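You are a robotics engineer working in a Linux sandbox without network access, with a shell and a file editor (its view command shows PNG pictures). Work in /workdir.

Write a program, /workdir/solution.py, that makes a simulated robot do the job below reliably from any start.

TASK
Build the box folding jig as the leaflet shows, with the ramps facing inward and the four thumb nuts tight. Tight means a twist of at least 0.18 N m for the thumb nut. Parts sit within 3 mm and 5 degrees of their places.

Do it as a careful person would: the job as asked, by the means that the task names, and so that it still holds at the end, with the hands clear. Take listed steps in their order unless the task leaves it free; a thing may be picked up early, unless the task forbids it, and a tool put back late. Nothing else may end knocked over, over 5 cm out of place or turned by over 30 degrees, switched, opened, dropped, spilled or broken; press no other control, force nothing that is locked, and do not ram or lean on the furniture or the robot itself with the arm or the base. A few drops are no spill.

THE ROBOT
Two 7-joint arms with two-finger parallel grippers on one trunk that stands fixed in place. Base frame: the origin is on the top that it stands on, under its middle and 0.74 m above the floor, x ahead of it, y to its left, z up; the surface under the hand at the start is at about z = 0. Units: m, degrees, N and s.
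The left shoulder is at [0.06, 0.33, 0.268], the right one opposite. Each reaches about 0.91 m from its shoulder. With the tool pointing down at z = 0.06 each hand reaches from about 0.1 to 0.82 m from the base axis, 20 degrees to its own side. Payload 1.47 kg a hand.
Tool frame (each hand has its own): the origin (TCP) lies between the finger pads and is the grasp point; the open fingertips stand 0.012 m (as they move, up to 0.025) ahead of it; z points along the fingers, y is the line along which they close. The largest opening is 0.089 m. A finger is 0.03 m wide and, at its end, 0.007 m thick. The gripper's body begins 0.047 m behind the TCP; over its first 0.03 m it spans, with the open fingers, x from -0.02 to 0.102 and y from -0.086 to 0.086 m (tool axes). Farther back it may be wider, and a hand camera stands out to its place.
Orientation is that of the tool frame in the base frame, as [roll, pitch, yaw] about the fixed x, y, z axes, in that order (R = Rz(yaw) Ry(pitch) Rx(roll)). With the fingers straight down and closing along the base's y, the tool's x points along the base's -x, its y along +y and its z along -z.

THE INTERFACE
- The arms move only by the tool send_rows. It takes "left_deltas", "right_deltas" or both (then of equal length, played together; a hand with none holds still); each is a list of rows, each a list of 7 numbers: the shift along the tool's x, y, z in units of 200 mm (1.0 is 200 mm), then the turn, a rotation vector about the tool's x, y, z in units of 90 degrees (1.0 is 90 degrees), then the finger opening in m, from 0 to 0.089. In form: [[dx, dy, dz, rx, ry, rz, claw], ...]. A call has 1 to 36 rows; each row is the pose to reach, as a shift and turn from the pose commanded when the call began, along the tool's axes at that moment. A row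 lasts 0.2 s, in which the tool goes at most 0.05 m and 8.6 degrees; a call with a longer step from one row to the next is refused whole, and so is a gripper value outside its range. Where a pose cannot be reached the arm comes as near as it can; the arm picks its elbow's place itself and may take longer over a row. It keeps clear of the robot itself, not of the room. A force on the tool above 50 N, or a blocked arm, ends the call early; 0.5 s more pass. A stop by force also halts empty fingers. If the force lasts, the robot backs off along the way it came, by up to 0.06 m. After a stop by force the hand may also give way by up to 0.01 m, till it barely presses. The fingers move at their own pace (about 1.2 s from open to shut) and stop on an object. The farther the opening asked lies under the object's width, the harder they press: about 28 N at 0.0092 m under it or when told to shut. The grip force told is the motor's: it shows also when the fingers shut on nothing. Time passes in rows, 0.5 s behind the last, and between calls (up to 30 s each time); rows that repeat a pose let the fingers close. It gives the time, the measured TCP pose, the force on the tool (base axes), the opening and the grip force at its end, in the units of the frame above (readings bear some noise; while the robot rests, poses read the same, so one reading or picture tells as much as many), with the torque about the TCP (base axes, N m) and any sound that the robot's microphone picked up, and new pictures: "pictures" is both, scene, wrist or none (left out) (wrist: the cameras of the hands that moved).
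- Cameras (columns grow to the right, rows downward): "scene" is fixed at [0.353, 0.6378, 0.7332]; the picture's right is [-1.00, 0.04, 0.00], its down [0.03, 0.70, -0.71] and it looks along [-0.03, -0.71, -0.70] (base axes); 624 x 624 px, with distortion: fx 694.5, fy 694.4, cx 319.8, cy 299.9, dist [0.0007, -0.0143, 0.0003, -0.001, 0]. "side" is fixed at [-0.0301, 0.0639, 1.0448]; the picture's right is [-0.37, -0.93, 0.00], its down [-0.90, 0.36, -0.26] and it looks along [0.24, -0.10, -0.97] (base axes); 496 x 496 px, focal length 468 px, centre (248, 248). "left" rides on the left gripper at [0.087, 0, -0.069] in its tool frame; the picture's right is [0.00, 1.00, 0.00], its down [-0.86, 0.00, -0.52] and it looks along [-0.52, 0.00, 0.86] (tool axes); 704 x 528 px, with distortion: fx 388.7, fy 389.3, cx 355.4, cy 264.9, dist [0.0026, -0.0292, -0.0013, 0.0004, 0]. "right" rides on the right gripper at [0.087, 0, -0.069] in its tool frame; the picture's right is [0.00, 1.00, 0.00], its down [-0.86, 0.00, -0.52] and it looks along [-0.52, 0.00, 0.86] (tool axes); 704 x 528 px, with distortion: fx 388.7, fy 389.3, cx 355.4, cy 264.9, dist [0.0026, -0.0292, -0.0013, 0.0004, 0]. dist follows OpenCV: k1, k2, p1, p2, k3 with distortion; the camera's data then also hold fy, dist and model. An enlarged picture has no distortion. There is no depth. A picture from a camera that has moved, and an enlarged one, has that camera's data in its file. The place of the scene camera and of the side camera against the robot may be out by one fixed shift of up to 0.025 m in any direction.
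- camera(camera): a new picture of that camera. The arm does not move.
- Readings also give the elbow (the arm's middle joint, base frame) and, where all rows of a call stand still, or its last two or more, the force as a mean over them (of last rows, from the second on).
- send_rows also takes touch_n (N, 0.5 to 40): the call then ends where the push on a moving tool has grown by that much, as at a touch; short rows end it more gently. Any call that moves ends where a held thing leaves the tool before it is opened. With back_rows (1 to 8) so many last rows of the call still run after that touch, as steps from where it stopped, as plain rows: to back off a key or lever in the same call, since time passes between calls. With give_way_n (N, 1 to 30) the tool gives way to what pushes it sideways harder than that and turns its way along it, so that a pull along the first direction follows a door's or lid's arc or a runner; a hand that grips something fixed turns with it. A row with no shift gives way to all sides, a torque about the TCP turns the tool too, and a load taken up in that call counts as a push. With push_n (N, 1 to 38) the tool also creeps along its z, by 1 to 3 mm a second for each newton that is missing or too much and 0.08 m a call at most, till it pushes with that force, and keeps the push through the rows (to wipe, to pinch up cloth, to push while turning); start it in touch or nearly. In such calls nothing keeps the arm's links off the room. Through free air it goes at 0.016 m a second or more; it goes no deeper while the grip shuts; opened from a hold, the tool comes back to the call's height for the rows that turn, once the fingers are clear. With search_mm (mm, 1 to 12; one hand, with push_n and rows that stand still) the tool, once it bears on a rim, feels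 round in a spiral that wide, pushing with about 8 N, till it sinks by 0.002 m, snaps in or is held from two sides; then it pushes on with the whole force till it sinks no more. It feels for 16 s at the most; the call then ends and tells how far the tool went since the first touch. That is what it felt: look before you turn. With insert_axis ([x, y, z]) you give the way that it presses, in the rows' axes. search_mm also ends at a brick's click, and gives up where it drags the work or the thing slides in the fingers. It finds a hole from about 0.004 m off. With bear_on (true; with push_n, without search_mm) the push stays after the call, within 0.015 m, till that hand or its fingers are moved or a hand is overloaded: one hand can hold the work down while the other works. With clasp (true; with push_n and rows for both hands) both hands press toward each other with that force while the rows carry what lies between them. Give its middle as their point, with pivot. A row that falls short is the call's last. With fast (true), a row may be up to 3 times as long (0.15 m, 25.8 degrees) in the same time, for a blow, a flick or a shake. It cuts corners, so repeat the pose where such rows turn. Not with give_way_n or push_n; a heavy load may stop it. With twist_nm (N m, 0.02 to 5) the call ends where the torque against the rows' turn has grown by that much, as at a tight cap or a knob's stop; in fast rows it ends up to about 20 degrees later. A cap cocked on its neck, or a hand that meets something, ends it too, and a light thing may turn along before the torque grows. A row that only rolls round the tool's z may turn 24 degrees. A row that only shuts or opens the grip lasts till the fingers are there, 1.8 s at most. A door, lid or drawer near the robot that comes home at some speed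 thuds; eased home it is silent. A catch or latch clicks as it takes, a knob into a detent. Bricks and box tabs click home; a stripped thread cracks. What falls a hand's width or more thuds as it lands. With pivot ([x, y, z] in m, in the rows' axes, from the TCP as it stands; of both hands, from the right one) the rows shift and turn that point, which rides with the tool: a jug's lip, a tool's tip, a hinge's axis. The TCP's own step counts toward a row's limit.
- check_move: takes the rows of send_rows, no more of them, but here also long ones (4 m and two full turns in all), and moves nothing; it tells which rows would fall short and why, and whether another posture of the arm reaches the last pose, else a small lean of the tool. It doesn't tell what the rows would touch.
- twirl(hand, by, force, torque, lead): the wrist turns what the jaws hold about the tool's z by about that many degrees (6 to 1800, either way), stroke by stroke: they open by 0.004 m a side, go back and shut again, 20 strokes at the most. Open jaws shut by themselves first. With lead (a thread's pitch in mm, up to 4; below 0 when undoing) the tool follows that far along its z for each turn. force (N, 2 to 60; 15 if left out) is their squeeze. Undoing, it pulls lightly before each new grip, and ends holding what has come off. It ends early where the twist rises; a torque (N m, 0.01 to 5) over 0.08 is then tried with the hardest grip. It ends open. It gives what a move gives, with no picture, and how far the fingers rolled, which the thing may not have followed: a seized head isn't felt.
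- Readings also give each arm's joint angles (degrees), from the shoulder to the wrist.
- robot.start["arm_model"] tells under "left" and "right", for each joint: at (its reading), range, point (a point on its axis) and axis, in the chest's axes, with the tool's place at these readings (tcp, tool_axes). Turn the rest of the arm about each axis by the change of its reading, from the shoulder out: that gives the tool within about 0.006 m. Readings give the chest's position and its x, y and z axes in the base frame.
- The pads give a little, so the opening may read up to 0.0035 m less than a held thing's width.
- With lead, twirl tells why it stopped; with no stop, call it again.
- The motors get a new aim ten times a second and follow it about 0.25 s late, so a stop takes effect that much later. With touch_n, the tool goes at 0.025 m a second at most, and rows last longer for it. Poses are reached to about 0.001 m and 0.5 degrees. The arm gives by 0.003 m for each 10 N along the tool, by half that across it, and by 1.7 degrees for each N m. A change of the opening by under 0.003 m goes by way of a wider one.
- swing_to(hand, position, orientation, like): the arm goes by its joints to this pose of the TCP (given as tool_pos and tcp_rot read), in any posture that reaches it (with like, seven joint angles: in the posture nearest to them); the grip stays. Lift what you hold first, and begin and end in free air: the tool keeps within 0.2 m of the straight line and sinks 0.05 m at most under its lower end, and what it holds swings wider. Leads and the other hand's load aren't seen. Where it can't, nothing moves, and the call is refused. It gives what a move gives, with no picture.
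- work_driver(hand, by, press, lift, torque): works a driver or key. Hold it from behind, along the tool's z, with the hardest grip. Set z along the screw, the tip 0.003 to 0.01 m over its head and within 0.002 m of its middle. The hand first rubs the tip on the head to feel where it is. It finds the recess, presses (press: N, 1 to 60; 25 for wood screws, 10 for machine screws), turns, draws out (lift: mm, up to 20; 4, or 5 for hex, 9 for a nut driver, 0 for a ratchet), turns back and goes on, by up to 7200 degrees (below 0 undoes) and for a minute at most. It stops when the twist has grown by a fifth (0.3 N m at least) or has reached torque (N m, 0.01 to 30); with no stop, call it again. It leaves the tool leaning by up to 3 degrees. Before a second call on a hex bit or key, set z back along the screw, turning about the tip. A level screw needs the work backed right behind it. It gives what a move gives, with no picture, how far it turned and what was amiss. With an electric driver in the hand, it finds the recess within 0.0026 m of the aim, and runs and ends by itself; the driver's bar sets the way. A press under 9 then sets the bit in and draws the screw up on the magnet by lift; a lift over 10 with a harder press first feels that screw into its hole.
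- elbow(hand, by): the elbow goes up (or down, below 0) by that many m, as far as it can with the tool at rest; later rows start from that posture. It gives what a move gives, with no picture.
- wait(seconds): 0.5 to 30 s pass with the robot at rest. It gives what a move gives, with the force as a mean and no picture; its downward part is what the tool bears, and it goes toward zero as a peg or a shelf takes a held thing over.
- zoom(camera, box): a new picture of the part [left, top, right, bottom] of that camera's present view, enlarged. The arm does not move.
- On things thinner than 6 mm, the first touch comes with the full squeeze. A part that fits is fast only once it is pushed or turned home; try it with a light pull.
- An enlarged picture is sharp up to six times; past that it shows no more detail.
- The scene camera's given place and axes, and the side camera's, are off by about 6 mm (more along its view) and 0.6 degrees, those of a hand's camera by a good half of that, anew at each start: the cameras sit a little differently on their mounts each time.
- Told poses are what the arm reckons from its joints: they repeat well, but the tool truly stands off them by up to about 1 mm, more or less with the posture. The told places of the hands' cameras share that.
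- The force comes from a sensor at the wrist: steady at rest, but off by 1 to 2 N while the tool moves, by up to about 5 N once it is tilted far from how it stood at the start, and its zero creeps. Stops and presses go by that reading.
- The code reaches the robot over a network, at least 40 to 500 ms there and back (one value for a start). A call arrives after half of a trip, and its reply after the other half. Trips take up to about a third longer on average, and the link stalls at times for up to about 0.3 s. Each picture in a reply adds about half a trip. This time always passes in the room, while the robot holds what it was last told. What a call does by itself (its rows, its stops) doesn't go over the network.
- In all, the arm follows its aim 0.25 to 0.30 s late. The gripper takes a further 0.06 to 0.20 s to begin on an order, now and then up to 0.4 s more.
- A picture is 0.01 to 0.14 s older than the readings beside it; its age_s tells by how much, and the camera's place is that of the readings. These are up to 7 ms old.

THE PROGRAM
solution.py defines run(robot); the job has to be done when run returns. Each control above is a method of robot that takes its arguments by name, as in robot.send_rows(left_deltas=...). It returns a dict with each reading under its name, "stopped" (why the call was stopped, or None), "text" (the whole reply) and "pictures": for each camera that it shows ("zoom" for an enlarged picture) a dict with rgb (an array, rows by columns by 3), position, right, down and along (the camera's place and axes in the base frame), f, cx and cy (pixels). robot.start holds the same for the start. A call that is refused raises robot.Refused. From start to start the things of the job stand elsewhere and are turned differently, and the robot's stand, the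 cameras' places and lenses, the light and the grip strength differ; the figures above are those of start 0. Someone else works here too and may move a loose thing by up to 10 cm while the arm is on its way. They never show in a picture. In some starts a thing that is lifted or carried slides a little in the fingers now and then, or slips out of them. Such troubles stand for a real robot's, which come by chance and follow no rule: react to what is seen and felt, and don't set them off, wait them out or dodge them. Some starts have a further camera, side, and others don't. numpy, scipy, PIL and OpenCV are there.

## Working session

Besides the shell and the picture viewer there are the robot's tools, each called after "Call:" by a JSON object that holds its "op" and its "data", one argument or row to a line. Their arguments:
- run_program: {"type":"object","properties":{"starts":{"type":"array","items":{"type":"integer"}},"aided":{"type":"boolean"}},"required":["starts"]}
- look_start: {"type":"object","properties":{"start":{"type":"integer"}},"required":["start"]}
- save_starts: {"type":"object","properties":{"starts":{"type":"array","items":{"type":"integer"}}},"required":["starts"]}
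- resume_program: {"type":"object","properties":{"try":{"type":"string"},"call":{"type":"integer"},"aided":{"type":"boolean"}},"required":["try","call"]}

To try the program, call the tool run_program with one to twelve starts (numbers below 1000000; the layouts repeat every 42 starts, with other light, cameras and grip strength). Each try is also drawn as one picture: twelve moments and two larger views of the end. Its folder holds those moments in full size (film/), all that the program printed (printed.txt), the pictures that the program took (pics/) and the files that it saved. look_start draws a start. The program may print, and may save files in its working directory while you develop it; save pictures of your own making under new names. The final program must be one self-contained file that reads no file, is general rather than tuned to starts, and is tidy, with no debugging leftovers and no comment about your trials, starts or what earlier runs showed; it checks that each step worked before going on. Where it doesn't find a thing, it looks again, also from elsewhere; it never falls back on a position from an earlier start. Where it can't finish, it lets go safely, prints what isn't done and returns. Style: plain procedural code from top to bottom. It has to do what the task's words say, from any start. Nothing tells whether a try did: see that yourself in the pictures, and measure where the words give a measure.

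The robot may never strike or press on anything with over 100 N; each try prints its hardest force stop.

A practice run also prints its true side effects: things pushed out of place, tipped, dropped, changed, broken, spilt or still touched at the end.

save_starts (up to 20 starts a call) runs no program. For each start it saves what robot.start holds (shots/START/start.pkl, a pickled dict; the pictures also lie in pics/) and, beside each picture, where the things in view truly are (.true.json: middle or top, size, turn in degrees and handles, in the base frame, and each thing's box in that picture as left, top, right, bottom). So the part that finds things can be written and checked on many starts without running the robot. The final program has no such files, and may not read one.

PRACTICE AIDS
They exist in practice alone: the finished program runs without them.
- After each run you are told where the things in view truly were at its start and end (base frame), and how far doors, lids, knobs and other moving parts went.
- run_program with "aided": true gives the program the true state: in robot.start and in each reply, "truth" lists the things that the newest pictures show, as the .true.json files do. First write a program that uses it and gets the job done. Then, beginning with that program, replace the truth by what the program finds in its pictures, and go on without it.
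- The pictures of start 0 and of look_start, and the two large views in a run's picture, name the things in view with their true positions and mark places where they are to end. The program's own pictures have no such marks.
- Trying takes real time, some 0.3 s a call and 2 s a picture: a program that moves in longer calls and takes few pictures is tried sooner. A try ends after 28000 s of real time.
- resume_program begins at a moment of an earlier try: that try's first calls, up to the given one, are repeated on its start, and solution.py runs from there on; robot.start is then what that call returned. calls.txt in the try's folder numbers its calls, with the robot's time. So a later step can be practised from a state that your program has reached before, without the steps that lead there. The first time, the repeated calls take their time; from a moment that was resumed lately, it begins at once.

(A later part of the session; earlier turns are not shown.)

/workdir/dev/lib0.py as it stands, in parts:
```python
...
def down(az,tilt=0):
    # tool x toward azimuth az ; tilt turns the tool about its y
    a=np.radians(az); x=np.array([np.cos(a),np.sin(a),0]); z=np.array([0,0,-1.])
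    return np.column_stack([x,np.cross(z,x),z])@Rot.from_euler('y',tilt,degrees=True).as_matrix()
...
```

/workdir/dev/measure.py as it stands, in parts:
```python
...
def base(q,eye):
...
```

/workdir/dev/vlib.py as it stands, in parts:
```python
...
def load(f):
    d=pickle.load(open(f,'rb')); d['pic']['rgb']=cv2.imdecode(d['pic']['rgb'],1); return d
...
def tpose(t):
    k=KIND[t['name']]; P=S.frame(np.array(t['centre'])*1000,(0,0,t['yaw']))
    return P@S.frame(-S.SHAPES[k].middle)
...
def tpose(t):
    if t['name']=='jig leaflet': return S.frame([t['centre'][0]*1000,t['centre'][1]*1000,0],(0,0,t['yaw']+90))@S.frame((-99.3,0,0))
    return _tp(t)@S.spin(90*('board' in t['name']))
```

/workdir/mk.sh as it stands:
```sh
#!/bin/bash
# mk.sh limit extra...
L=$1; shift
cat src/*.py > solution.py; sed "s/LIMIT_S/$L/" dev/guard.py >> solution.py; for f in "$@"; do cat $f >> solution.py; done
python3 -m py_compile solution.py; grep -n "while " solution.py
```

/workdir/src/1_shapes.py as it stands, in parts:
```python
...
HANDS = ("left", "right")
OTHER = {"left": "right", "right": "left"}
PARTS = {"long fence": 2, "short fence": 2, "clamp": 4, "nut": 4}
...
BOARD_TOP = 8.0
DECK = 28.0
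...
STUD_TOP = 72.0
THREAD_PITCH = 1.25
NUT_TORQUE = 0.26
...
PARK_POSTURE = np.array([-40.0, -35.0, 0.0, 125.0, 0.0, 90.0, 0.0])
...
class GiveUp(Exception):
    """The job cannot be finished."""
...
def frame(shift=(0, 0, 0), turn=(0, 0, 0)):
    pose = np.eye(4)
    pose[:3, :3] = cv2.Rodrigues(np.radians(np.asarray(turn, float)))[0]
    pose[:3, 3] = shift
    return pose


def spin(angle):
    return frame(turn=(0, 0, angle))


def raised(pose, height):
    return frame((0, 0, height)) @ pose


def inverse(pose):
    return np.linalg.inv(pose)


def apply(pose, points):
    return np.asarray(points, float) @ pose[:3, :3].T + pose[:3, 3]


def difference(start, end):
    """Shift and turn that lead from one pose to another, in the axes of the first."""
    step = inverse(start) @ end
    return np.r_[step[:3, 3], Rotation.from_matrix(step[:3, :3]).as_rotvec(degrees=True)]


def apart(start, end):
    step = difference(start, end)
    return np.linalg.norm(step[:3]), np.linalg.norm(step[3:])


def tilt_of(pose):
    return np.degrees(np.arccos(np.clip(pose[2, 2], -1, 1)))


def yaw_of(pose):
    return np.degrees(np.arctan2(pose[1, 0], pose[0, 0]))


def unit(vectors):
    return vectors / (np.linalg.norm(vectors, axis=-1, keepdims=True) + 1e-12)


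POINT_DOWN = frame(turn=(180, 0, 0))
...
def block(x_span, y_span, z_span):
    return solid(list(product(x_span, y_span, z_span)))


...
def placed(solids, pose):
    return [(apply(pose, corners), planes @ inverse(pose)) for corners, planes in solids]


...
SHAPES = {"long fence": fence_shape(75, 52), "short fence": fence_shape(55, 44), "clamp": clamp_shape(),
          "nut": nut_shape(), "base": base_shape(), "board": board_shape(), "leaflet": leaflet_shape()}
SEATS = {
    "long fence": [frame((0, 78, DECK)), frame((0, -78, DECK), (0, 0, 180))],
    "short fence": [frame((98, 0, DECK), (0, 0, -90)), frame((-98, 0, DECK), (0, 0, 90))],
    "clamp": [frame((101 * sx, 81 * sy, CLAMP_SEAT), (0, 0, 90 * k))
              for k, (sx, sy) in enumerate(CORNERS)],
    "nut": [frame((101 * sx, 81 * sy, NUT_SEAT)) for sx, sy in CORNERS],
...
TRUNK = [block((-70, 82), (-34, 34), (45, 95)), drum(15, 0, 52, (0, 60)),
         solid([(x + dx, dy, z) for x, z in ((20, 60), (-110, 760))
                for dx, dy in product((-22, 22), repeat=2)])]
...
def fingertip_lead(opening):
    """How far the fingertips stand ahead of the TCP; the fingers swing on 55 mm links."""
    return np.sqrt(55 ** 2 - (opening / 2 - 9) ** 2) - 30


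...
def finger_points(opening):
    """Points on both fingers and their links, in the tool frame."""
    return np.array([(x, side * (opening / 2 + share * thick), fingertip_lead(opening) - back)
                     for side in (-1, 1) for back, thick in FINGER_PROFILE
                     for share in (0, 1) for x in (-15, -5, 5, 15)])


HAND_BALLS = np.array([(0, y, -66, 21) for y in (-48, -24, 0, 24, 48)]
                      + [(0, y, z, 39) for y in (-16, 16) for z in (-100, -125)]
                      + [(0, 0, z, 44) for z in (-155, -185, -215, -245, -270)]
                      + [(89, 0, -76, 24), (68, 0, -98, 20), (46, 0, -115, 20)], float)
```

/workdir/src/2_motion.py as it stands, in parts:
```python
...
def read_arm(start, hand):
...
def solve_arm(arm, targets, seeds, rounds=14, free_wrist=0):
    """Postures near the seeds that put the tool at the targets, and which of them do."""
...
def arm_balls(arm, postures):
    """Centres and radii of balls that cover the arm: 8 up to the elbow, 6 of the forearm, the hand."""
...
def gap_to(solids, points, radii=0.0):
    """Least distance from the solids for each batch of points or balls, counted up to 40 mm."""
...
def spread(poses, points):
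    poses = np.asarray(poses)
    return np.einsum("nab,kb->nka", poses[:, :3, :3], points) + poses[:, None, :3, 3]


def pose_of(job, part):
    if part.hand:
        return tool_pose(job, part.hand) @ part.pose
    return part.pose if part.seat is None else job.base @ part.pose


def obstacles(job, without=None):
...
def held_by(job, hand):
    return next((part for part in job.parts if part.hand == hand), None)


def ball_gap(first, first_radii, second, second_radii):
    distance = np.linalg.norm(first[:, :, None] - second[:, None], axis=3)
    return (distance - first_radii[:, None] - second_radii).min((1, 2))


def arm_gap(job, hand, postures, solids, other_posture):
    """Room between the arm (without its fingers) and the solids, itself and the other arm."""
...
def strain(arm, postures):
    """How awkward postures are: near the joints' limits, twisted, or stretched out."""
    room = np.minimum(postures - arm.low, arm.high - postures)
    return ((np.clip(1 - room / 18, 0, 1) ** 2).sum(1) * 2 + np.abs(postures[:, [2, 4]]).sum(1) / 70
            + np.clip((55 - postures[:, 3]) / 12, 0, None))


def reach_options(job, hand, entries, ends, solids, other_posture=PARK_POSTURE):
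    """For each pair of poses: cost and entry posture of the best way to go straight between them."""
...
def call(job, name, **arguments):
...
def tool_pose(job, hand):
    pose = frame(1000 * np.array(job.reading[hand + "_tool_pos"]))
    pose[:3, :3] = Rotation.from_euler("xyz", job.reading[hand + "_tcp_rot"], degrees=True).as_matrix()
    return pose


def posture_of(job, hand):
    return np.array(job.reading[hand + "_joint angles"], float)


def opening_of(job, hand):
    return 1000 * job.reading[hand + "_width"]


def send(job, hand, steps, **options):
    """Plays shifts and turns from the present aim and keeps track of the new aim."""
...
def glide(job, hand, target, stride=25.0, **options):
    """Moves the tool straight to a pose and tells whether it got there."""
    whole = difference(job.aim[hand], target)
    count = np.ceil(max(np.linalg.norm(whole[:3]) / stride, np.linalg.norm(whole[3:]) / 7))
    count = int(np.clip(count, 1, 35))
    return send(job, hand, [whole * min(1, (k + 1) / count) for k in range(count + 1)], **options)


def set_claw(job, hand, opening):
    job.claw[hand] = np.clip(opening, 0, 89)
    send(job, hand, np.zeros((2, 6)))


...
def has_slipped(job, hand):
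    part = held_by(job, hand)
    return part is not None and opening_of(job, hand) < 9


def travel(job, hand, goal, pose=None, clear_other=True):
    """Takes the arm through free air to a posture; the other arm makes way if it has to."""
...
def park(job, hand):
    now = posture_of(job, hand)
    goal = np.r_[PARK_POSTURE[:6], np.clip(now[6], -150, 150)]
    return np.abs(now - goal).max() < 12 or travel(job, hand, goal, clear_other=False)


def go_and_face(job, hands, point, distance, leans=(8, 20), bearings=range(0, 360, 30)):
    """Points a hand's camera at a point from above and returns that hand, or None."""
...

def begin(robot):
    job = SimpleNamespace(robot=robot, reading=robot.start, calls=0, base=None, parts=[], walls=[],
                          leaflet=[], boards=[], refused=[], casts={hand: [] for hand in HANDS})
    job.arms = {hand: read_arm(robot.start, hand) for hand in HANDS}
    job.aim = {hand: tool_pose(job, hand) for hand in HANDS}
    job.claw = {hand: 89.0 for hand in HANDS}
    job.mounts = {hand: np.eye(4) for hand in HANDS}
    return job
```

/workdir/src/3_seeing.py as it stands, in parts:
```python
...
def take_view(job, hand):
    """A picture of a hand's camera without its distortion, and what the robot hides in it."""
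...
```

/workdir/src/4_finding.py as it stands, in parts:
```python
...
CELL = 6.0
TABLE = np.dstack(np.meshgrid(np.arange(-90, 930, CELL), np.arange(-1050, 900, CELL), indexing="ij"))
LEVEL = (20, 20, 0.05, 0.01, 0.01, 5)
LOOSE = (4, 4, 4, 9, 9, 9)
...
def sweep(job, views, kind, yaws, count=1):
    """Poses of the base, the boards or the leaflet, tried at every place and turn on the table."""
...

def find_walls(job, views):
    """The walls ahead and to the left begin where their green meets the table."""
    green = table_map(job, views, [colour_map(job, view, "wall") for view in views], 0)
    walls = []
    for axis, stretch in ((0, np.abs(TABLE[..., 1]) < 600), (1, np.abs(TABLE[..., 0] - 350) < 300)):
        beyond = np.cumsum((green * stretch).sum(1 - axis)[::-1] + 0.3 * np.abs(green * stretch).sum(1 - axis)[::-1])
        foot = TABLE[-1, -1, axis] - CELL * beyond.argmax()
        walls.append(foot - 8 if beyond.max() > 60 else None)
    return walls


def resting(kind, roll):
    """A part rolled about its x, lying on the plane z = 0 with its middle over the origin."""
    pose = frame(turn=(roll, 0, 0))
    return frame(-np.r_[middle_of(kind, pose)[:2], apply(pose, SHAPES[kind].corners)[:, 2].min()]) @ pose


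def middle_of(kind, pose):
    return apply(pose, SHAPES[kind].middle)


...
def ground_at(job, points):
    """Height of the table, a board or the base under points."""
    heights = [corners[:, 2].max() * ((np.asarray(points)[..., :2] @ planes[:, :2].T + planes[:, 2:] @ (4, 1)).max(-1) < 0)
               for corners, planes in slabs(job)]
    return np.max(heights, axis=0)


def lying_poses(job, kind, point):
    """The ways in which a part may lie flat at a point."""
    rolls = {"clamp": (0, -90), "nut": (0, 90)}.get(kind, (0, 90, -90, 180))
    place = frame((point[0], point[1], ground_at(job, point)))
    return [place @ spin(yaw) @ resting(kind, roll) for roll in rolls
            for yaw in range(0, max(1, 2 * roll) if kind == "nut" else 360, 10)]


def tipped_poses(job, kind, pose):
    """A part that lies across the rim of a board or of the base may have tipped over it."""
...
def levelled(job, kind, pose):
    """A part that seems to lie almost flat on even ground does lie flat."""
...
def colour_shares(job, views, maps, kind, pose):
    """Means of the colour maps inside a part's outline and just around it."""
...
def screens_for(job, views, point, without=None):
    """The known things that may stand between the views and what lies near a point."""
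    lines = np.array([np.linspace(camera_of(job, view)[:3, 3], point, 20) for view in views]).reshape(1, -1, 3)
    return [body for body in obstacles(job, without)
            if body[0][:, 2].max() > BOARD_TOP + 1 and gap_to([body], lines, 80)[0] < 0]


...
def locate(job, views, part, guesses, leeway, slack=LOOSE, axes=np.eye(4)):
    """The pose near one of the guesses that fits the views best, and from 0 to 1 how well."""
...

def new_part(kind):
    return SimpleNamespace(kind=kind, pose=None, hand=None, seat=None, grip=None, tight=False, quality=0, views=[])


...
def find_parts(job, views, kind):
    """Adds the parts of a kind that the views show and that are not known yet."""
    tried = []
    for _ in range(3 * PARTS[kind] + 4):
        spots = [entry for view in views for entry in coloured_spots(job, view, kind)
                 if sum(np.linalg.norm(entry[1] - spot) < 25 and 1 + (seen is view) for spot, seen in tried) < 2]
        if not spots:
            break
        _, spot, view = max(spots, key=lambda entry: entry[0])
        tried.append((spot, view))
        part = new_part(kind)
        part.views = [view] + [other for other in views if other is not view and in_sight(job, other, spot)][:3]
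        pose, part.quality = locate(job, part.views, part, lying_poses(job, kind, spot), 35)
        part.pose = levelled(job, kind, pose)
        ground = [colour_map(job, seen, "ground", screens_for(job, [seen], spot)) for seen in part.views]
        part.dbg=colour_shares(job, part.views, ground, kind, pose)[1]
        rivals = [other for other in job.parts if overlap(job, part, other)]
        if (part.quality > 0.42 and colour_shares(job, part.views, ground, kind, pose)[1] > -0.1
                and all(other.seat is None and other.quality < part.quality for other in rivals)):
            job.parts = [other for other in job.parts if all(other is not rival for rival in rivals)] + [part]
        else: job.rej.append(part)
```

```bash
cd /workdir && python3 - <<'EOF'
p='src/4_finding.py'; s=open(p).read()
s=s.replace("        part.dbg=colour_shares(job, part.views, ground, kind, pose)[1]\n","").replace("        else: job.rej.append(part)\n","").replace("pose)[1] > -0.1","pose)[1] > 0.5")
s=s.replace('''def new_part(kind):
    return SimpleNamespace(kind=kind, pose=None, hand=None, seat=None, grip=None, tight=False, quality=0, views=[])
''','''def forget(job, part):
    job.last_seen = middle_of(part.kind, pose_of(job, part))
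    job.parts = [other for other in job.parts if other is not part]
''').replace("        part = new_part(kind)\n","        part = SimpleNamespace(kind=kind, hand=None, seat=None, tight=False, misses=0)\n")
s=s.replace('''    walls = []
    for axis, stretch in ((0, np.abs(TABLE[..., 1]) < 600), (1, np.abs(TABLE[..., 0] - 350) < 300)):
        beyond = np.cumsum((green * stretch).sum(1 - axis)[::-1] + 0.3 * np.abs(green * stretch).sum(1 - axis)[::-1])
        foot = TABLE[-1, -1, axis] - CELL * beyond.argmax()
        walls.append(foot - 8 if beyond.max() > 60 else None)
    return walls
''','''    for axis, stretch in ((0, np.abs(TABLE[..., 1]) < 600), (1, np.abs(TABLE[..., 0] - 350) < 300)):
        beyond = np.cumsum(((green + 0.3 * np.abs(green)) * stretch).sum(1 - axis)[::-1])
        if beyond.max() > 60:
            job.walls[axis] = wall(axis, TABLE[-1, -1, axis] - CELL * beyond.argmax() - 8)
''').replace('''def find_walls(''','''def wall(axis, foot):
    spans = [(-1200, 1200), (-1200, 1200), (0, 1200)]
    spans[axis] = (foot, foot + 300)
    return block(*spans)


def find_walls(''')
open(p,'w').write(s)
p='src/2_motion.py'; s=open(p).read()
s=s[:s.index('def begin(robot)')].rstrip()+'\n'
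s=s.replace('''            + np.clip((55 - postures[:, 3]) / 12, 0, None))''','''            + np.clip((55 - postures[:, 3]) / 12, 0, None) + np.clip((-60 - postures[:, 1]) / 15, 0, None))''')
open(p,'w').write(s)
EOF
cat > src/5_grips.py <<'EOF'


# ---------------------------------------------------------------- choosing grips

LIFT = 70.0


def grip_places(kind):
    """Where a part can be held: a frame (y across the part, z toward the hand), the width there,
    how far the fingers may reach past it, how far they may lean, and a cost."""
    if kind == "nut":
        return [(frame((0, 0, 7)), 29.5, (4.7, 1.5, -2.5), 45, 0)]
    if kind == "clamp":
        return [(frame((-5.3, -5.3, 6), (0, 0, -45)), 48.5, (4, 1), 0, 0)] + [
            (spin(yaw) @ frame((-31, 0, 6)), 24, (4, 1), 45, 3) for yaw in (0, 90)]
    body, _, height = SHAPES[kind].solids[1][0].max(0)
    places = []
    for x in (0, 13 - body, body - 13):
        places += [(frame((x, 0, 24)), 30, (11, -2), 45, abs(x) / 12),
                   (frame((x, 0, 12), (180, 0, 0)), 30, (11,), 45, abs(x) / 12)]
        places += [(frame((x, 0, height / 2), (roll, 0, 0)), height, (12.5, 5.5), 30, abs(x) / 12)
                   for roll in (90, -90)]
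    return places


def grips_of(kind):
    """Poses of the tool in a part's frame."""
    grips = []
    for place, width, depths, most, cost in grip_places(kind):
        for lean, depth, facing in product(range(-most, most + 1, 15), depths, (0, 180)):
            aside, angle = np.clip(lean / 4, -10, 10), np.radians(abs(lean))
            beyond = (depth - (15 - abs(aside)) * np.sin(angle)) / np.cos(angle)
            pose = (place @ spin(facing) @ POINT_DOWN @ frame(turn=(0, lean, 0))
                    @ frame((aside, 0, beyond - fingertip_lead(width))))
            room = min(gap_to(SHAPES[kind].solids, spread([pose], finger_points(width + 8)))[0],
                       gap_to(SHAPES[kind].solids, spread([pose], HAND_BALLS[:, :3]), HAND_BALLS[:, 3])[0] - 4)
            if room > 2:
                grips.append(SimpleNamespace(pose=pose, width=width, upright=place[2, 2] > 0.9,
                                             cost=cost + abs(lean) / 10 + 2 * depths.index(depth) ** 2))
    return grips


GRIPS = {kind: grips_of(kind) for kind in PARTS}


def present_grip(part):
    return SimpleNamespace(pose=inverse(part.pose), width=part.width, cost=0)


def ways(job, hand, part, poses, grips, spares):
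    """The ways, cheapest first, in which a hand can come down on a part in one of these poses with
    one of these grips, with the fingers open by one of the spares more than the part is wide."""
    found, solids = [], obstacles(job, part)
    twins = [spin(yaw) for yaw in range(0, 360, 15 if part.kind == "nut" else 360)]
    for (index, pose), twin, grip in product(enumerate(poses), twins, grips):
        tool = pose @ twin @ grip.pose
        if tool[2, 2] < -0.62 and abs(tool[2, 1]) < 0.62:
            misses = sum(np.less(apart(tool, missed), (6, 12)).all() for missed in job.missed)
            up = unit((0, 0, 1) - tool[2, 1] * tool[:3, 1])
            found += [SimpleNamespace(hand=hand, index=index, pose=pose @ twin, grip=grip, tool=tool, up=up,
                                      entry=frame(LIFT * up) @ tool, opening=grip.width + spare,
                                      cost=grip.cost + 6 * (1 + tool[2, 2]) + (spares[0] - spare) / 6 + 3 * misses)
                      for spare in spares]
    fingers = {opening: finger_points(opening) for opening in {size for way in found for size in (way.opening, way.grip.width)}}
    clear = []
    for first in range(0, len(found), 200):
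        batch = found[first:first + 200]
        shut = np.array([apply(way.tool, fingers[way.grip.width]) for way in batch])
        wide = np.array([apply(way.tool, fingers[way.opening]) for way in batch])
        ups = np.array([way.up for way in batch])[:, None]
        below = np.minimum(gap_to(solids, np.hstack([shut, wide])), shut[..., 2].min(1))
        beside = gap_to(solids, np.hstack([wide + rise * ups for rise in (4, 20, 40)]))
        for way, low, side in zip(batch, below, beside):
            way.cost += 6 * max(0, 1 - side / 5.5) ** 2
            if low > 0.6 and side > 1.2:
                clear.append(way)
    clear.sort(key=lambda way: way.cost)
    good = []
    for first in range(0, len(clear), 120):
        batch = clear[first:first + 120]
        costs, postures = reach_options(job, hand, [way.entry for way in batch], [way.tool for way in batch], solids)
        for way, cost, posture in zip(batch, costs, postures):
            way.cost, way.posture = way.cost + cost, posture
        good += [way for way in batch if way.cost < 60]
        if len(good) > 30:
            break
    return sorted(good, key=lambda way: way.cost)


def second_grips(kind, grip):
    """Upright grips, the best first, that the other hand can take while this grip holds."""
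    first = np.vstack([apply(grip.pose, finger_points(grip.width + 10)), apply(grip.pose, HAND_BALLS[:, :3])])
    radii = np.r_[np.zeros(len(first) - len(HAND_BALLS)), HAND_BALLS[:, 3]]
    rated = []
    for other in GRIPS[kind]:
        if other.upright:
            second = apply(other.pose, np.vstack([finger_points(other.width + 20), HAND_BALLS[:, :3]]))
            bodies = ball_gap(first[None, radii > 0], radii[radii > 0], second[None, radii > 0], radii[radii > 0])[0]
            if bodies > 15 and ball_gap(first[None], radii, second[None], radii)[0] > 8:
                rated.append((other.cost + max(0, 45 - bodies) / 5, other))
    return sorted(rated, key=lambda entry: entry[0])


def best_pick(job, part, targets):
    """The best way to pick a part up, counting what it then takes to bring it to one of the targets."""
    choices = []
    for hand in HANDS:
        picks = {id(way.grip): way for way in reversed(ways(job, hand, part, [part.pose], GRIPS[part.kind], (16, 8)))}
        grips = [way.grip for way in picks.values()]
        puts = {id(way.grip): way.cost for way in reversed(ways(job, hand, part, targets, grips, (7,)))}
        for key, way in picks.items():
            passes = [] if way.grip.upright else second_grips(part.kind, way.grip)
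            way.cost += min(puts.get(key, 25 if way.grip.upright else 50), 25 + passes[0][0] if passes else 50)
            choices.append(way)
    return min(choices, key=lambda way: way.cost, default=None)


def free_places(job, part, roll):
    """Poses in which a part can lie flat and free between the arms, the best first."""
    poses = np.array([frame((x, y, ground_at(job, (x, y))), (0, 0, yaw)) @ resting(part.kind, roll)
                      for x, y in [job.base[:2, 3], *product(range(200, 500, 40), range(-360, 361, 40))]
                      for yaw in yaw_of(job.base) + np.arange(0, 360, 45)])
    points = spread(poses, SHAPES[part.kind].edges[::3, :3])
    middles = points.mean(1, keepdims=True)
    even = np.ptp(ground_at(job, points + 10 * unit(points - middles)), axis=1) < 1
    points[..., 2] = points[..., 2].min(1, keepdims=True) + 5
    upright = [body for body in obstacles(job, part) if body[0][:, 2].max() > BOARD_TOP + 1]
    room = np.where(points[:, 0, 2] > DECK,
                    gap_to([body for body in upright if body[0][:, 2].max() > DECK], points), gap_to(upright, points))
    costs = np.linalg.norm(middles[:, 0, :2] - (320, 0), axis=1) - 6 * room
    return [poses[k] for k in costs.argsort() if even[k] and room[k] > 12][:32]
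EOF
cat > src/6_job.py <<'EOF'


# ---------------------------------------------------------------- looking around

SURVEY = (("left", (500, -30)), ("left", (220, -30)), ("left", (260, 380)), ("left", (500, 330)),
          ("right", (500, -300)), ("right", (260, -280)), ("right", (480, -600)), ("right", (170, -580)))


def look_at(job, hands, point, distance, **angles):
    """A list with one view of a point of the table, or with none if no hand gets there."""
    hand = go_and_face(job, hands, (point[0], point[1], 0), distance, **angles)
    return [take_view(job, hand)] if hand else []


def look_from_two_sides(job, point, distance, turn=0):
    hands = [hand for hand in HANDS if held_by(job, hand)] or HANDS
    views = look_at(job, hands, point, distance, bearings=range(turn, turn + 360, 45))
    if views:
        facing = int(yaw_of(tool_pose(job, views[0].hand)))
        views += look_at(job, hands, point, distance, leans=(25, 12), bearings=range(facing + 90, facing + 271, 30))
    return views


def look_everywhere(job, lean):
    return [view for hand, point in SURVEY for view in look_at(job, [hand], point, 470, leans=(lean, lean + 12))]


def calibration_views(job, hand):
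    """Views of the base with the wrist turned three ways."""
    poses = [frame((*job.base[:2, 3], 190), (0, 0, yaw)) @ POINT_DOWN for yaw in range(0, 360, 30)]
    costs, postures = reach_options(job, hand, poses, poses, obstacles(job))
    views = []
    for wrist in np.array([120, 0, -120]) * (1 if posture_of(job, hand)[6] > 0 else -1):
        best = np.argmin(costs + np.abs(postures[:, 6] - wrist) / 10)
        if costs[best] < 20 and travel(job, hand, postures[best], poses[best]):
            views.append(take_view(job, hand))
        else:
            views += look_at(job, [hand], job.base[:2, 3], 350, leans=(20, 35), bearings=range(wrist, wrist + 120, 20))
    return views


def survey(job):
    """Finds the base, the leaflet, the walls, the boards and the parts, and how the cameras sit.
    Till the room has been seen, the hands keep high and away from the table's rim."""
    job.walls, job.leaflet = [wall(0, 680), wall(1, 610)], [block((200, 900), (-1200, 1200), (0, 280))]
    for hand in HANDS:
        glide(job, hand, raised(job.aim[hand], max(0, 340 - job.aim[hand][2, 3])), 45)
    views = []
    for lean in (8, 22, -8):
        views += look_everywhere(job, lean)
        bases = views and sweep(job, views, "base", range(0, 180, 4))
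        leaflets = views and sweep(job, views, "leaflet", range(-45, 46, 3))
        if bases and leaflets:
            break
    if not bases:
        raise GiveUp("the jig's base was not found")
    job.base = bases[0]
    job.leaflet = [body for pose in leaflets for body in placed(SHAPES["leaflet"].solids, pose)]
    find_walls(job, views)
    views += calibration_views(job, "right") + calibration_views(job, "left")
    job.base, _ = fit(job, views, "base", job.base, LEVEL, reaches=(14, 12, 10, 8, 6, 4, 3, 2, 2, 2),
                      mount_slack=(3, 3, 5, 0.3, 0.3, 0.3))
    job.leaflet = [body for pose in leaflets
                   for body in placed(SHAPES["leaflet"].solids, fit(job, views, "leaflet", pose, LEVEL)[0])]
    job.boards = [body for pose in sweep(job, views, "board", range(0, 180, 3), 2)
                  for body in placed(SHAPES["board"].solids, pose)]
    for kind in ("short fence", "clamp", "long fence", "nut"):
        find_parts(job, views, kind)


def loose_parts(job, kinds):
    return [part for part in job.parts if part.kind in kinds and part.seat is None and not part.hand]


def search(job, kind):
    """Looks for a missing part: where one was last seen, on the jig, then all over the table."""
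    for turn, lean in ((0, 8), (20, 22), (10, -8)):
        for point, distance in ((job.last_seen, 380), (job.base[:3, 3], 440), (None, None)):
            views = look_from_two_sides(job, point, distance, turn) if distance else look_everywhere(job, lean)
            find_parts(job, views, kind)
            if loose_parts(job, [kind]):
                return
    raise GiveUp(f"a {kind} was not found")


def follow_base(job, views):
    """Corrects the base's pose by these views; False if they do not show it there."""
    screens = [body for part in job.parts for body in placed(SHAPES[part.kind].solids, pose_of(job, part))]
    guess = frame((*job.base[:2, 3], 0), (0, 0, yaw_of(job.base)))
    pose, support = fit(job, views, "base", guess, (2, 2, 0.4, 0.02, 0.02, 0.5), screens + TRUNK, (7, 5, 4, 3, 2, 2))
    if support > 0.4:
        job.base = pose
    return support > 0.4


def find_base_again(job):
    views = look_from_two_sides(job, job.base[:3, 3], 440)
    if views and not follow_base(job, views):
        job.base = (sweep(job, views, "base", range(0, 360, 4)) + [job.base])[0]


def look_again(job, hand, part):
    """Checks from close by that a loose part lies where it was seen, and refines its pose."""
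    view, before = take_view(job, hand), part.pose
    guesses = [before] + lying_poses(job, part.kind, middle_of(part.kind, before))
    pose, quality = locate(job, [view], part, guesses, 20)
    if quality < 0.45:
        forget(job, part)
        find_parts(job, [view], part.kind)
        return False
    if np.linalg.norm(middle_of(part.kind, pose) - middle_of(part.kind, before)) > 4:
        part.views = []
    part.views = [view] + part.views[:2]
    screens = screens_for(job, part.views, middle_of(part.kind, pose), part)
    part.pose = levelled(job, part.kind, fit(job, part.views, part.kind, pose, LOOSE, screens, (2, 2, 2))[0])
    return True


def turned_round(kind, poses):
    """A fence looks much the same with its ramp on the other side, so that is always tried too."""
    return poses + [pose @ spin(180) for pose in poses if "fence" in kind]


def check_hold(job, part):
    """Measures how a part sits in the fingers and returns the view, or None if it is gone."""
    hand, tool = part.hand, tool_pose(job, part.hand)
    if has_slipped(job, hand):
        forget(job, part)
        set_claw(job, hand, 89)
        return None
    view, pads = take_view(job, hand), tool @ frame((0, 0, 15))
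    guesses = [pads @ frame((0, 0, slide), (0, tip, 0)) @ inverse(pads) @ tool @ part.pose
               for tip in (0, -12, 12, -25, 25, -45, 45) for slide in (0, -4, 4, 9)]
    pose, quality = locate(job, [view], part, turned_round(part.kind, guesses), 12, (3, 0.7, 3, 1, 5, 1.5), tool)
    if quality > 0.3:
        part.pose = inverse(tool) @ pose
    return view


def check_seat(job, part, views):
    """Whether a part sits in its place; if it does not, it counts as loose again."""
    seat = job.base @ part.pose
    pose, quality = locate(job, views, part, turned_round(part.kind, [seat, raised(seat, 12)]), 6, (2, 2, 2, 2, 2, 2))
    shift, turn = apart(seat, pose)
    if quality > 0.35 and shift < 3 and (tilt_of(pose) if part.kind == "nut" else turn) < 5:
        return True
    part.pose, part.seat, part.tight, part.views = pose, None, False, views
    if quality < 0.45:
        forget(job, part)
    return False


# ---------------------------------------------------------------- handling parts

HOVER = {"long fence": 24, "short fence": 24, "clamp": 42, "nut": 18}


def go_to(job, way):
    """Brings a hand to the start of a way."""
    hand, part = way.hand, held_by(job, way.hand)
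    shift, turn = apart(tool_pose(job, hand), way.entry)
    if shift < 30 and turn < 20 and np.abs(posture_of(job, hand) - way.posture).max() < 35:
        return glide(job, hand, way.entry)
    return travel(job, hand, way.posture, way.entry)


def withdraw(job, hand, direction=(0, 0, 1), distance=LIFT):
    return glide(job, hand, frame(np.multiply(direction, distance)) @ job.aim[hand], 20)


def take_hold(job, part, way):
    """Goes in by touch from the start of a way, closes the fingers and tells whether they hold the part."""
    set_claw(job, way.hand, way.opening)
    glide(job, way.hand, way.tool, 5, touch_n=6)
    if apart(tool_pose(job, way.hand), way.tool)[0] < 3:
        set_claw(job, way.hand, 0)
        if abs(opening_of(job, way.hand) - way.grip.width) < 6:
            return True
        set_claw(job, way.hand, way.opening)
    job.missed.append(way.tool)
    return False


def pick_up(job, part, way, targets):
    for _ in range(3):
        if not go_to(job, way) or not look_again(job, way.hand, part):
            return
        looked, way = way, best_pick(job, part, targets)
        if way is None:
            return
        if way.hand == looked.hand and apart(way.entry, looked.entry)[0] < 20:
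            break
    if not go_to(job, way):
        return
    if take_hold(job, part, way):
        part.hand, part.pose, part.width = way.hand, inverse(way.grip.pose), way.grip.width
    withdraw(job, way.hand, way.up)
    if not part.hand:
        set_claw(job, way.hand, 89)


def release(job, part, direction=(0, 0, 1)):
    hand = part.hand
    part.pose, part.hand, part.views = pose_of(job, part), None, []
    set_claw(job, hand, max(part.width, opening_of(job, hand)) + 7)
    withdraw(job, hand, direction)
    set_claw(job, hand, 89)


def sink_onto(job, hand, goal, feel):
    """Lowers a held part by touch and tells whether it went all the way down."""
    lag = (job.aim[hand] - tool_pose(job, hand))[:2, 3]
    glide(job, hand, frame((*lag, -0.8)) @ goal, 3, touch_n=5)
    if feel and tool_pose(job, hand)[2, 3] - goal[2, 3] > 2.5 and not has_slipped(job, hand):
        send(job, hand, np.zeros((2, 6)), push_n=8, search_mm=3, insert_axis=(-job.aim[hand][2, :3]).tolist())
    return tool_pose(job, hand)[2, 3] - goal[2, 3] < 2.5


def fit_in_place(job, part, way, seat):
    """Carries a part over its pins or its stud, lines it up by sight, lowers it and lets go."""
    hand, place = way.hand, inverse(job.base) @ way.pose
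    if not go_to(job, way):
        return
    for attempt in range(3):
        for height in (HOVER[part.kind], None):
            view = check_hold(job, part)
            if view is None:
                return
            if not follow_base(job, [view]) and height:
                find_base_again(job)
                return
            goal = job.base @ place @ inverse(part.pose)
            if np.greater(apart(goal, way.tool), (6, 8)).any():
                glide(job, hand, way.entry)
                return
            if height:
                glide(job, hand, raised(goal, height), 12)
        if sink_onto(job, hand, goal, attempt > 0):
            release(job, part)
            part.pose, part.seat = place, seat
            views = [take_view(job, hand)]
            follow_base(job, views)
            check_seat(job, part, views)
            return
        glide(job, hand, raised(goal, LIFT), 15)
    job.missed.append(way.tool)
    put_aside(job, part)


def put_aside(job, part, rolls=(0, 90, -90, 180)):
    """Lays a held part down at a free place, where either hand can take it afresh."""
    for roll in rolls:
        for way in ways(job, part.hand, part, free_places(job, part, roll), [present_grip(part)], (10,))[:3]:
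            if go_to(job, way):
                if check_hold(job, part):
                    glide(job, way.hand, raised(way.pose @ inverse(part.pose), -2), 4, touch_n=5)
                    release(job, part, way.up)
                return True
    return False


def meetings(job, part):
    """Pairs of ways, the best first, by which both hands can hold a part in the air."""
    giver, taker, solids = part.hand, OTHER[part.hand], obstacles(job, part)
    held, pairs = present_grip(part), []
    for extra, grip in second_grips(part.kind, held)[:3]:
        level = Rotation.align_vectors([(0, 0, -1)], [held.pose[:3, 2] + grip.pose[:3, 2]])[0].as_rotvec(degrees=True)
        poses = np.array([frame((x, y, z), (0, 0, yaw)) @ frame(turn=level) @ frame(-SHAPES[part.kind].middle)
                          for x, y, z, yaw in product((280, 370), (-60, 60), (170, 260), range(0, 360, 30))])
        gives, takes = poses @ held.pose, poses @ grip.pose
        entries = takes @ frame((0, 0, -LIFT))
        give_costs, give_postures = reach_options(job, giver, gives, gives @ frame((0, 0, -LIFT)), solids, None)
        take_costs, take_postures = reach_options(job, taker, entries, takes, solids, None)
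        first, radii = arm_balls(job.arms[giver], give_postures)
        second, _ = arm_balls(job.arms[taker], solve_arm(job.arms[taker], takes, take_postures)[0])
        room = np.minimum(ball_gap(first[:, :14], radii[:14], second, radii),
                          ball_gap(second[:, :14], radii[:14], first, radii))
        for k, cost in enumerate(extra + give_costs + take_costs + np.clip(120 - room, 0, None) / 15):
            if cost < 30 and room[k] > 40:
                pairs.append((cost, SimpleNamespace(hand=giver, entry=gives[k], posture=give_postures[k]),
                              SimpleNamespace(hand=taker, entry=entries[k], posture=take_postures[k], grip=grip,
                                              opening=grip.width + 20)))
    return sorted(pairs, key=lambda pair: pair[0])


def hand_over(job, part):
    """Passes a part that was picked up on its side to the other hand, which takes it upright."""
    for _, give, take in meetings(job, part)[:3]:
        if not (go_to(job, give) and travel(job, take.hand, take.posture, take.entry, clear_other=False)):
            continue
        if not check_hold(job, part):
            return True
        take.tool = min((pose @ take.grip.pose for pose in turned_round(part.kind, [pose_of(job, part)])),
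                        key=lambda tool: apart(tool, take.entry)[1])
        entry = take.tool @ frame((0, 0, -LIFT))
        if np.less(apart(entry, take.entry), (25, 15)).all() and glide(job, take.hand, entry):
            if take_hold(job, part, take):
                pose = inverse(tool_pose(job, take.hand)) @ pose_of(job, part)
                release(job, part, -give.entry[:3, 2])
                part.hand, part.pose, part.width = take.hand, pose, take.grip.width
                park(job, give.hand)
                return True
            glide(job, take.hand, entry)
            set_claw(job, take.hand, 89)
        park(job, take.hand)
        break
    return False


def free_seats(job, kind):
    taken = [part.seat for part in job.parts if part.kind == kind]
    return [seat for seat in range(PARTS[kind]) if seat not in taken]


def seat_poses(job, kind):
    """Where parts of a kind are let go; a nut rests on the start of its thread."""
    return [raised(job.base @ SEATS[kind][seat], THREAD_LENGTH * (kind == "nut")) for seat in free_seats(job, kind)]


def deliver(job, part, kind):
    """Takes a held part to a seat, or one step nearer to that."""
    if not check_hold(job, part):
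        return
    options = ways(job, part.hand, part, seat_poses(job, kind), [present_grip(part)], (7,)) if part.kind == kind else []
    if options:
        fit_in_place(job, part, options[0], free_seats(job, kind)[options[0].index])
    elif not (put_aside(job, part, (0,)) or hand_over(job, part) or put_aside(job, part)):
        raise GiveUp(f"a {part.kind} could not be set down")


def fetch(job, kind):
    """Picks up a part of a kind, or else a part that lies in the way of one."""
    parts, targets, plans = loose_parts(job, [kind]), seat_poses(job, kind), []
    if not parts:
        search(job, kind)
        return
    for part in sorted(parts, key=lambda part: part.misses - part.quality - 2 * (part.pose[2, 3] > 25)):
        way = best_pick(job, part, targets)
        if way:
            plans.append((way.cost + 10 * part.misses, part, way, targets))
            if way.cost < 15:
                break
    if not plans:
        for other in loose_parts(job, set(PARTS) - {kind}):
            distance = min(apart(other.pose, part.pose)[0] for part in parts)
            way = best_pick(job, other, []) if distance < 150 else None
            if way:
                plans.append((distance, other, way, []))
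    if not plans:
        job.blocked += 1
        if job.blocked > 2:
            raise GiveUp(f"no hand can get hold of a {kind}")
        for part in parts:
            forget(job, part)
        return
    _, part, way, targets = min(plans, key=lambda plan: plan[0])
    pick_up(job, part, way, targets)
    part.misses += not part.hand


def tighten(job, nut):
    """Runs a nut down its stud in strokes that keep the hand clear, till the twist is reached."""
    solids, yaws, choices = obstacles(job, nut), np.arange(0, 360, 15), []
    tools = job.base @ raised(SEATS["nut"][nut.seat], 30) @ np.array([spin(yaw) @ POINT_DOWN for yaw in yaws])
    for hand in HANDS:
        costs, postures = reach_options(job, hand, raised(tools, LIFT), tools, solids)
        for k in np.flatnonzero(costs < 25):
            posture = solve_arm(job.arms[hand], tools[k:k + 1], postures[k:k + 1])[0]
            turned = posture + np.outer(yaws - 180, np.eye(7)[6])
            cramped = np.abs(yaws - 180)[arm_gap(job, hand, turned, solids, PARK_POSTURE) < 5]
            stroke = int(cramped.min(initial=735) - 15)
            if stroke >= 30:
                choices.append((costs[k] + 300 / stroke + apart(tool_pose(job, hand), tools[k])[0] / 100, k, stroke,
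                                SimpleNamespace(hand=hand, entry=raised(tools[k], LIFT), posture=postures[k])))
    if not choices or nut.misses > 8:
        raise GiveUp("a thumb nut could not be tightened")
    _, k, stroke, way = min(choices, key=lambda choice: choice[0])
    hand, place = way.hand, inverse(job.base) @ tools[k]
    nut.misses += 1
    if not go_to(job, way):
        return
    if not follow_base(job, [take_view(job, hand)]):
        find_base_again(job)
        return
    set_claw(job, hand, 42)
    for _ in range(3600 // stroke):
        if nut.tight or not glide(job, hand, job.base @ place, 5, touch_n=8):
            break
        reply = call(job, "twirl", hand=hand, by=stroke, lead=THREAD_PITCH, torque=NUT_TORQUE)
        job.aim[hand] = tool_pose(job, hand)
        nut.tight = "torque asked for" in (reply["stopped"] or "")
    withdraw(job, hand)
    set_claw(job, hand, 89)
    nut.pose = SEATS["nut"][nut.seat] if nut.tight else nut.pose
    check_seat(job, nut, [take_view(job, hand)])


# ---------------------------------------------------------------- the job

def build(job):
    """Does whatever comes next in the leaflet's order till a last look shows the jig complete."""
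    for _ in range(120):
        kind = next((kind for kind in PARTS if free_seats(job, kind)), None)
        held = [part for part in job.parts if part.hand]
        slack = [part for part in job.parts if part.kind == "nut" and part.seat is not None and not part.tight]
        if held:
            deliver(job, held[0], kind)
        elif slack:
            tighten(job, slack[0])
        elif kind:
            fetch(job, kind)
        else:
            return
    raise GiveUp("too many attempts were needed")


def begin(robot):
    job = SimpleNamespace(robot=robot, reading=robot.start, calls=0, base=None, parts=[], walls=[], leaflet=[],
                          boards=[], refused=[], missed=[], blocked=0, last_seen=(320, 0))
    job.arms = {hand: read_arm(robot.start, hand) for hand in HANDS}
    job.aim = {hand: tool_pose(job, hand) for hand in HANDS}
    job.claw = {hand: 89.0 for hand in HANDS}
    job.mounts = {hand: np.eye(4) for hand in HANDS}
    job.casts = {hand: [] for hand in HANDS}
    return job


def run(robot):
    job = begin(robot)
    try:
        survey(job)
        build(job)
        print("The jig is built and its four thumb nuts are tight.")
    except (GiveUp, robot.Refused) as reason:
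        missing = [f"{len(free_seats(job, kind))} x {kind}" for kind in PARTS if free_seats(job, kind)]
        print(f"Not finished: {reason}. Not in place: {', '.join(missing) or 'nothing'}. "
              f"Tight thumb nuts: {sum(part.tight for part in job.parts)} of 4.")
    for hand in HANDS:
        part = held_by(job, hand)
        if part and not put_aside(job, part):
            glide(job, hand, raised(job.aim[hand], -job.aim[hand][2, 3]), 10, touch_n=5)
            release(job, part)
        park(job, hand)
EOF
cat > dev/feas.py <<'EOF'
import sys; sys.path.insert(0,'/workdir/dev'); from vlib import *
def world(n):
    r=Rob(); r.start=pickle.load(open(f'/workdir/shots/{n}/start.pkl','rb')); job=S.begin(r); T={}
    for f in glob.glob(f'/workdir/shots/{n}/pics/*.true.json'):
        for t in json.load(open(f))['things']:
            if t['name'] in KIND: T[t['name'],tuple(t['centre'])]=t
    T=list(T.values()); job.walls=[S.wall(0,692 if n in(13,17,34,35) else 742),S.wall(1,670)]
    for t in T:
        k=KIND[t['name']]
        if k=='base': job.base=tpose(t)
        if k=='leaflet': job.leaflet=S.placed(S.SHAPES[k].solids,tpose(t))
        if k=='board': job.boards+=S.placed(S.SHAPES[k].solids,tpose(t))
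    for t in T:
        k=KIND[t['name']]
        if k in S.PARTS:
            P=tpose(t); c=np.array(t['centre'])*1000
            if t['tilt']>80: P=S.frame(c,(0,0,t['yaw']))@S.frame(turn=(90,0,0))@S.frame(-S.SHAPES[k].middle)
            if t['tilt']%90>1:
                c2=S.tipped_poses(job,k,P)
                if c2: P=min(c2,key=lambda Q:abs(S.tilt_of(Q)-t['tilt']))
            else: P=S.levelled(job,k,P)
            job.parts.append(types.SimpleNamespace(kind=k,pose=P,hand=None,seat=None,tight=False,misses=0,quality=.8,views=[],tilt=t['tilt']))
    for h in S.HANDS: job.reading[h+'_joint angles']=S.PARK_POSTURE
    return job
if __name__=='__main__':
  for n in eval(sys.argv[1]):
    job=world(n); t0=time.time(); out=[]
    for k in S.PARTS:
        todo=S.loose_parts(job,[k])
        for p in todo+todo:
            if p.seat is not None: continue
            w=S.best_pick(job,p,S.seat_poses(job,k)); m=S.middle_of(k,p.pose).round().astype(int)
            if w is None: out.append('NOPICK %s %s t%d'%(k,m,p.tilt)); continue
            put=S.ways(job,w.hand,p,S.seat_poses(job,k),[w.grip],(7,)); note=''
            if not put:
                put=sorted(sum((S.ways(job,h,p,S.seat_poses(job,k),S.GRIPS[k],(7,)) for h in S.HANDS),[]),key=lambda w:w.cost); note='indirect' if put else 'NOSEAT %s'%S.seat_poses(job,k)[0][:2,3].round()
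            if w.cost>11 or note: out.append('%s %s t%d %s c%.0f g%.0f %s'%(k[:2],m[:2],p.tilt,w.hand[0],w.cost,w.grip.cost,note))
            p.seat=S.free_seats(job,k)[put[0].index if put else 0]; p.pose=S.SEATS[k][p.seat]
    print(n,len(job.parts),'%.0fs'%(time.time()-t0),'; '.join(out),flush=True)
EOF
export OMP_NUM_THREADS=1 OPENBLAS_NUM_THREADS=1; (timeout 560 python3 dev/feas.py "range(0,21)" > /tmp/f1.txt 2>&1 &  timeout 560 python3 dev/feas.py "range(21,42)" > /tmp/f2.txt 2>&1; wait); cat /tmp/f1.txt /tmp/f2.txt
```

```text
Traceback (most recent call last):
  File "/workdir/dev/feas.py", line 32, in <module>
    w=S.best_pick(job,p,S.seat_poses(job,k)); m=S.middle_of(k,p.pose).round().astype(int)
                        ~~~~~~~~~~~~^^^^^^^
  File "ALL", line 1434, in seat_poses
NameError: name 'THREAD_LENGTH' is not defined
Traceback (most recent call last):
  File "/workdir/dev/feas.py", line 32, in <module>
    w=S.best_pick(job,p,S.seat_poses(job,k)); m=S.middle_of(k,p.pose).round().astype(int)
                        ~~~~~~~~~~~~^^^^^^^
  File "ALL", line 1434, in seat_poses
NameError: name 'THREAD_LENGTH' is not defined
```

```bash
cd /workdir && sed -i 's/^THREAD_PITCH = 1.25/THREAD_LENGTH = 8.0\nTHREAD_PITCH = 1.25/' src/1_shapes.py && wc -l src/*
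export OMP_NUM_THREADS=1 OPENBLAS_NUM_THREADS=1; (timeout 560 python3 dev/feas.py "range(0,21)" > /tmp/f1.txt 2>&1 &  timeout 560 python3 dev/feas.py "range(21,42)" > /tmp/f2.txt 2>&1; wait); cat /tmp/f1.txt /tmp/f2.txt
```

```text
  241 src/1_shapes.py
  315 src/2_motion.py
  187 src/3_seeing.py
  244 src/4_finding.py
  131 src/5_grips.py
  443 src/6_job.py
 1561 total
0 12 24s sh [135 -31] t0 l c12 g3 
1 12 21s 
2 12 29s 
3 12 32s 
4 12 31s 
5 12 25s cl [113 -70] t0 l c33 g4 indirect
6 12 26s 
7 12 24s cl [ 507 -139] t14 r c29 g3 indirect
8 12 36s 
9 12 24s cl [ 509 -236] t13 r c29 g3 indirect
10 12 21s 
11 12 36s 
12 12 26s cl [ 439 -361] t0 r c29 g3 indirect
13 12 34s NOPICK short fence [ 97 -27  22] t0; NOPICK short fence [ 97 -27  22] t0
14 12 38s lo [271 318] t90 l c32 g5 indirect; cl [ 579 -345] t0 r c29 g3 indirect
15 12 37s 
16 12 30s sh [191 490] t90 l c32 g3 indirect; cl [131   6] t0 l c30 g3 indirect
17 12 35s cl [  84 -492] t0 r c33 g4 indirect
18 12 32s cl [ 212 -346] t12 l c32 g3 indirect
21 12 23s 
22 12 20s cl [ 640 -123] t0 r c31 g4 indirect
23 12 34s 
24 12 29s cl [118 -66] t0 l c33 g6 indirect
25 12 39s lo [554  76] t90 r c33 g2 indirect; cl [ 186 -370] t0 r c15 g0 
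26 12 35s 
27 12 30s cl [ 207 -394] t10 r c32 g3 indirect
28 12 27s 
29 12 28s lo [548 481] t90 l c32 g4 indirect; sh [178 423] t90 l c34 g5 indirect
30 12 30s 
31 12 31s 
32 12 22s cl [149  -2] t0 r c29 g3 indirect
33 12 29s 
34 12 34s cl [ 199 -463] t0 r c32 g6 indirect
35 12 35s cl [  28 -515] t0 r c14 g2 
36 12 18s 
37 12 29s 
38 12 25s 
39 12 32s lo [501 207] t90 l c32 g4 indirect
```

```bash
cd /workdir && cat > dev/guard.py <<'EOF'


# ---- dev only
import time as _time, pickle as _pickle, traceback as _tb
np.set_printoptions(precision=1,suppress=True,linewidth=200)
_T0=_time.time(); _LIMIT=LIMIT_S; _LOG=open('log.txt','w')
def _log(*a): print(*a,file=_LOG,flush=True)
def _lite(job):
    d={k:v for k,v in vars(job).items() if k!='robot'}
    d['reading']={x:y for x,y in job.reading.items() if x not in('pictures','truth')}
    d['parts']=[SimpleNamespace(**{**vars(p),'views':[]}) for p in job.parts]; return d
_call=call
def call(job,name,**a):
    if _time.time()-_T0>_LIMIT: _log('DEV TIME BUDGET'); raise SystemExit('dev time budget')
    t=_time.time()
    try: r=_call(job,name,**a)
    except job.robot.Refused as e:
        _log('#%d REFUSED'%job.calls,name,np.array(a.get('position',0))*1000,np.round(a.get('like',0)),str(e)[:200]); raise
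    hand=a.get('hand') or ('left' if 'left_deltas' in a else 'right')
    if name in('camera','zoom'):
        c=dict(list(r['pictures'].values())[0]); c['rgb']=cv2.imencode('.jpg',c['rgb'],[1,96,cv2.IMWRITE_JPEG_SAMPLING_FACTOR,cv2.IMWRITE_JPEG_SAMPLING_FACTOR_444])[1]
        _pickle.dump(dict(pic=c,args=a,truth=r.get('truth'),job=_lite(job)),open('v%04d.pkl'%job.calls,'wb'))
        _log('#%d %s %s [%.1f/%d]'%(job.calls,name,a['camera'],_time.time()-t,_time.time()-_T0))
    elif hand+'_tool_pos' in r:
        extra=[l[:170] for l in r['text'].split('\n') if not l.startswith(('time','left_','right_','chest','left j','right j','head'))]
        off=' off %d'%np.abs(np.array(a['like'])-r[hand+'_joint angles']).max() if 'like' in a else ''
        _log('#%d %s %s t=%s'%(job.calls,name[:5],hand[0],r['time']),np.round(np.array(r[hand+'_tool_pos'])*1000,1).tolist(),r[hand+'_tcp_rot'],'F',r[hand+'_ft_force'],'Tz',r[hand+'_ft_torque'][2],'w %.1f'%(1000*r[hand+'_width']),('q %s%s'%(np.round(r[hand+'_joint angles']).astype(int).tolist(),off) if off else ''),'!%s'%extra if extra else '','[%d]'%(_time.time()-_T0))
    return r
def _ps(job,p):
    P=pose_of(job,p); return '%s%s y%.0f t%.0f%s%s'%(p.kind[:2],middle_of(p.kind,P),yaw_of(P),tilt_of(P),' in '+p.hand[0] if p.hand else '',' seat%d'%p.seat if p.seat is not None else '')
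def _wrap(name,pre=None,post=None):
    f=globals()[name]
    def g(job,*a,**k):
        if pre: _log('>',name,pre(job,*a,**k))
        r=f(job,*a,**k)
        if post:
            s=post(r,job,*a,**k)
            if s: _log('  <',name,s)
        return r
    globals()[name]=g
_wrap('survey',None,lambda r,job:'base %s %.1f '%(job.base[:3,3],yaw_of(job.base))+str([difference(np.eye(4),m) for m in job.mounts.values()])+'; '.join(_ps(job,p)+' q%.2f'%p.quality for p in job.parts))
_wrap('pick_up',lambda job,p,w,t:_ps(job,p)+' %s cost %.1f grip %.1f'%(w.hand,w.cost,w.grip.cost),lambda r,job,p,*a:'' if p.hand else 'FAILED')
_wrap('locate',None,lambda r,job,v,p,g,*a,**k:'%s %s q%.2f %s'%(p.kind[:2],'held' if p.hand else 'loose' if p.seat is None else 'seat',r[1],difference(g[0],r[0])) if len(v)<3 else '')
_wrap('fit',None,lambda r,job,v,kind,g,*a,**k:'base s%.2f %s'%(r[1],difference(g,r[0])[[0,1,2,5]]) if kind=='base' else '')
_wrap('check_seat',None,lambda r,job,p,v:'' if r else 'NOT SEATED')
_wrap('check_hold',None,lambda r,job,p:'' if r else 'SLIPPED')
_wrap('look_again',None,lambda r,job,h,p:_ps(job,p) if r else 'GONE')
_wrap('sink_onto',None,lambda r,job,h,g,f:'%s %s'%('ok' if r else 'STUCK',(tool_pose(job,h)-g)[:3,3]))
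for _n in('put_aside','hand_over','tighten','fit_in_place'): _wrap(_n,lambda job,p,*a:_ps(job,p))
for _n in('search','find_base_again'): _wrap(_n,lambda job,*a:'SEARCH %s'%(a,))
_run=run
def run(robot):
    try: _run(robot); _log('END',int(_time.time()-_T0))
    except Exception: _log('CRASH',_tb.format_exc()); print('CRASH')
EOF
cat > dev/notwirl.py <<'EOF'
def tighten(job,nut): nut.tight=True
EOF
./mk.sh 900 dev/notwirl.py
```

```text
1078:    """Upright grips, the best first, that the other hand can take while this grip holds."""
```

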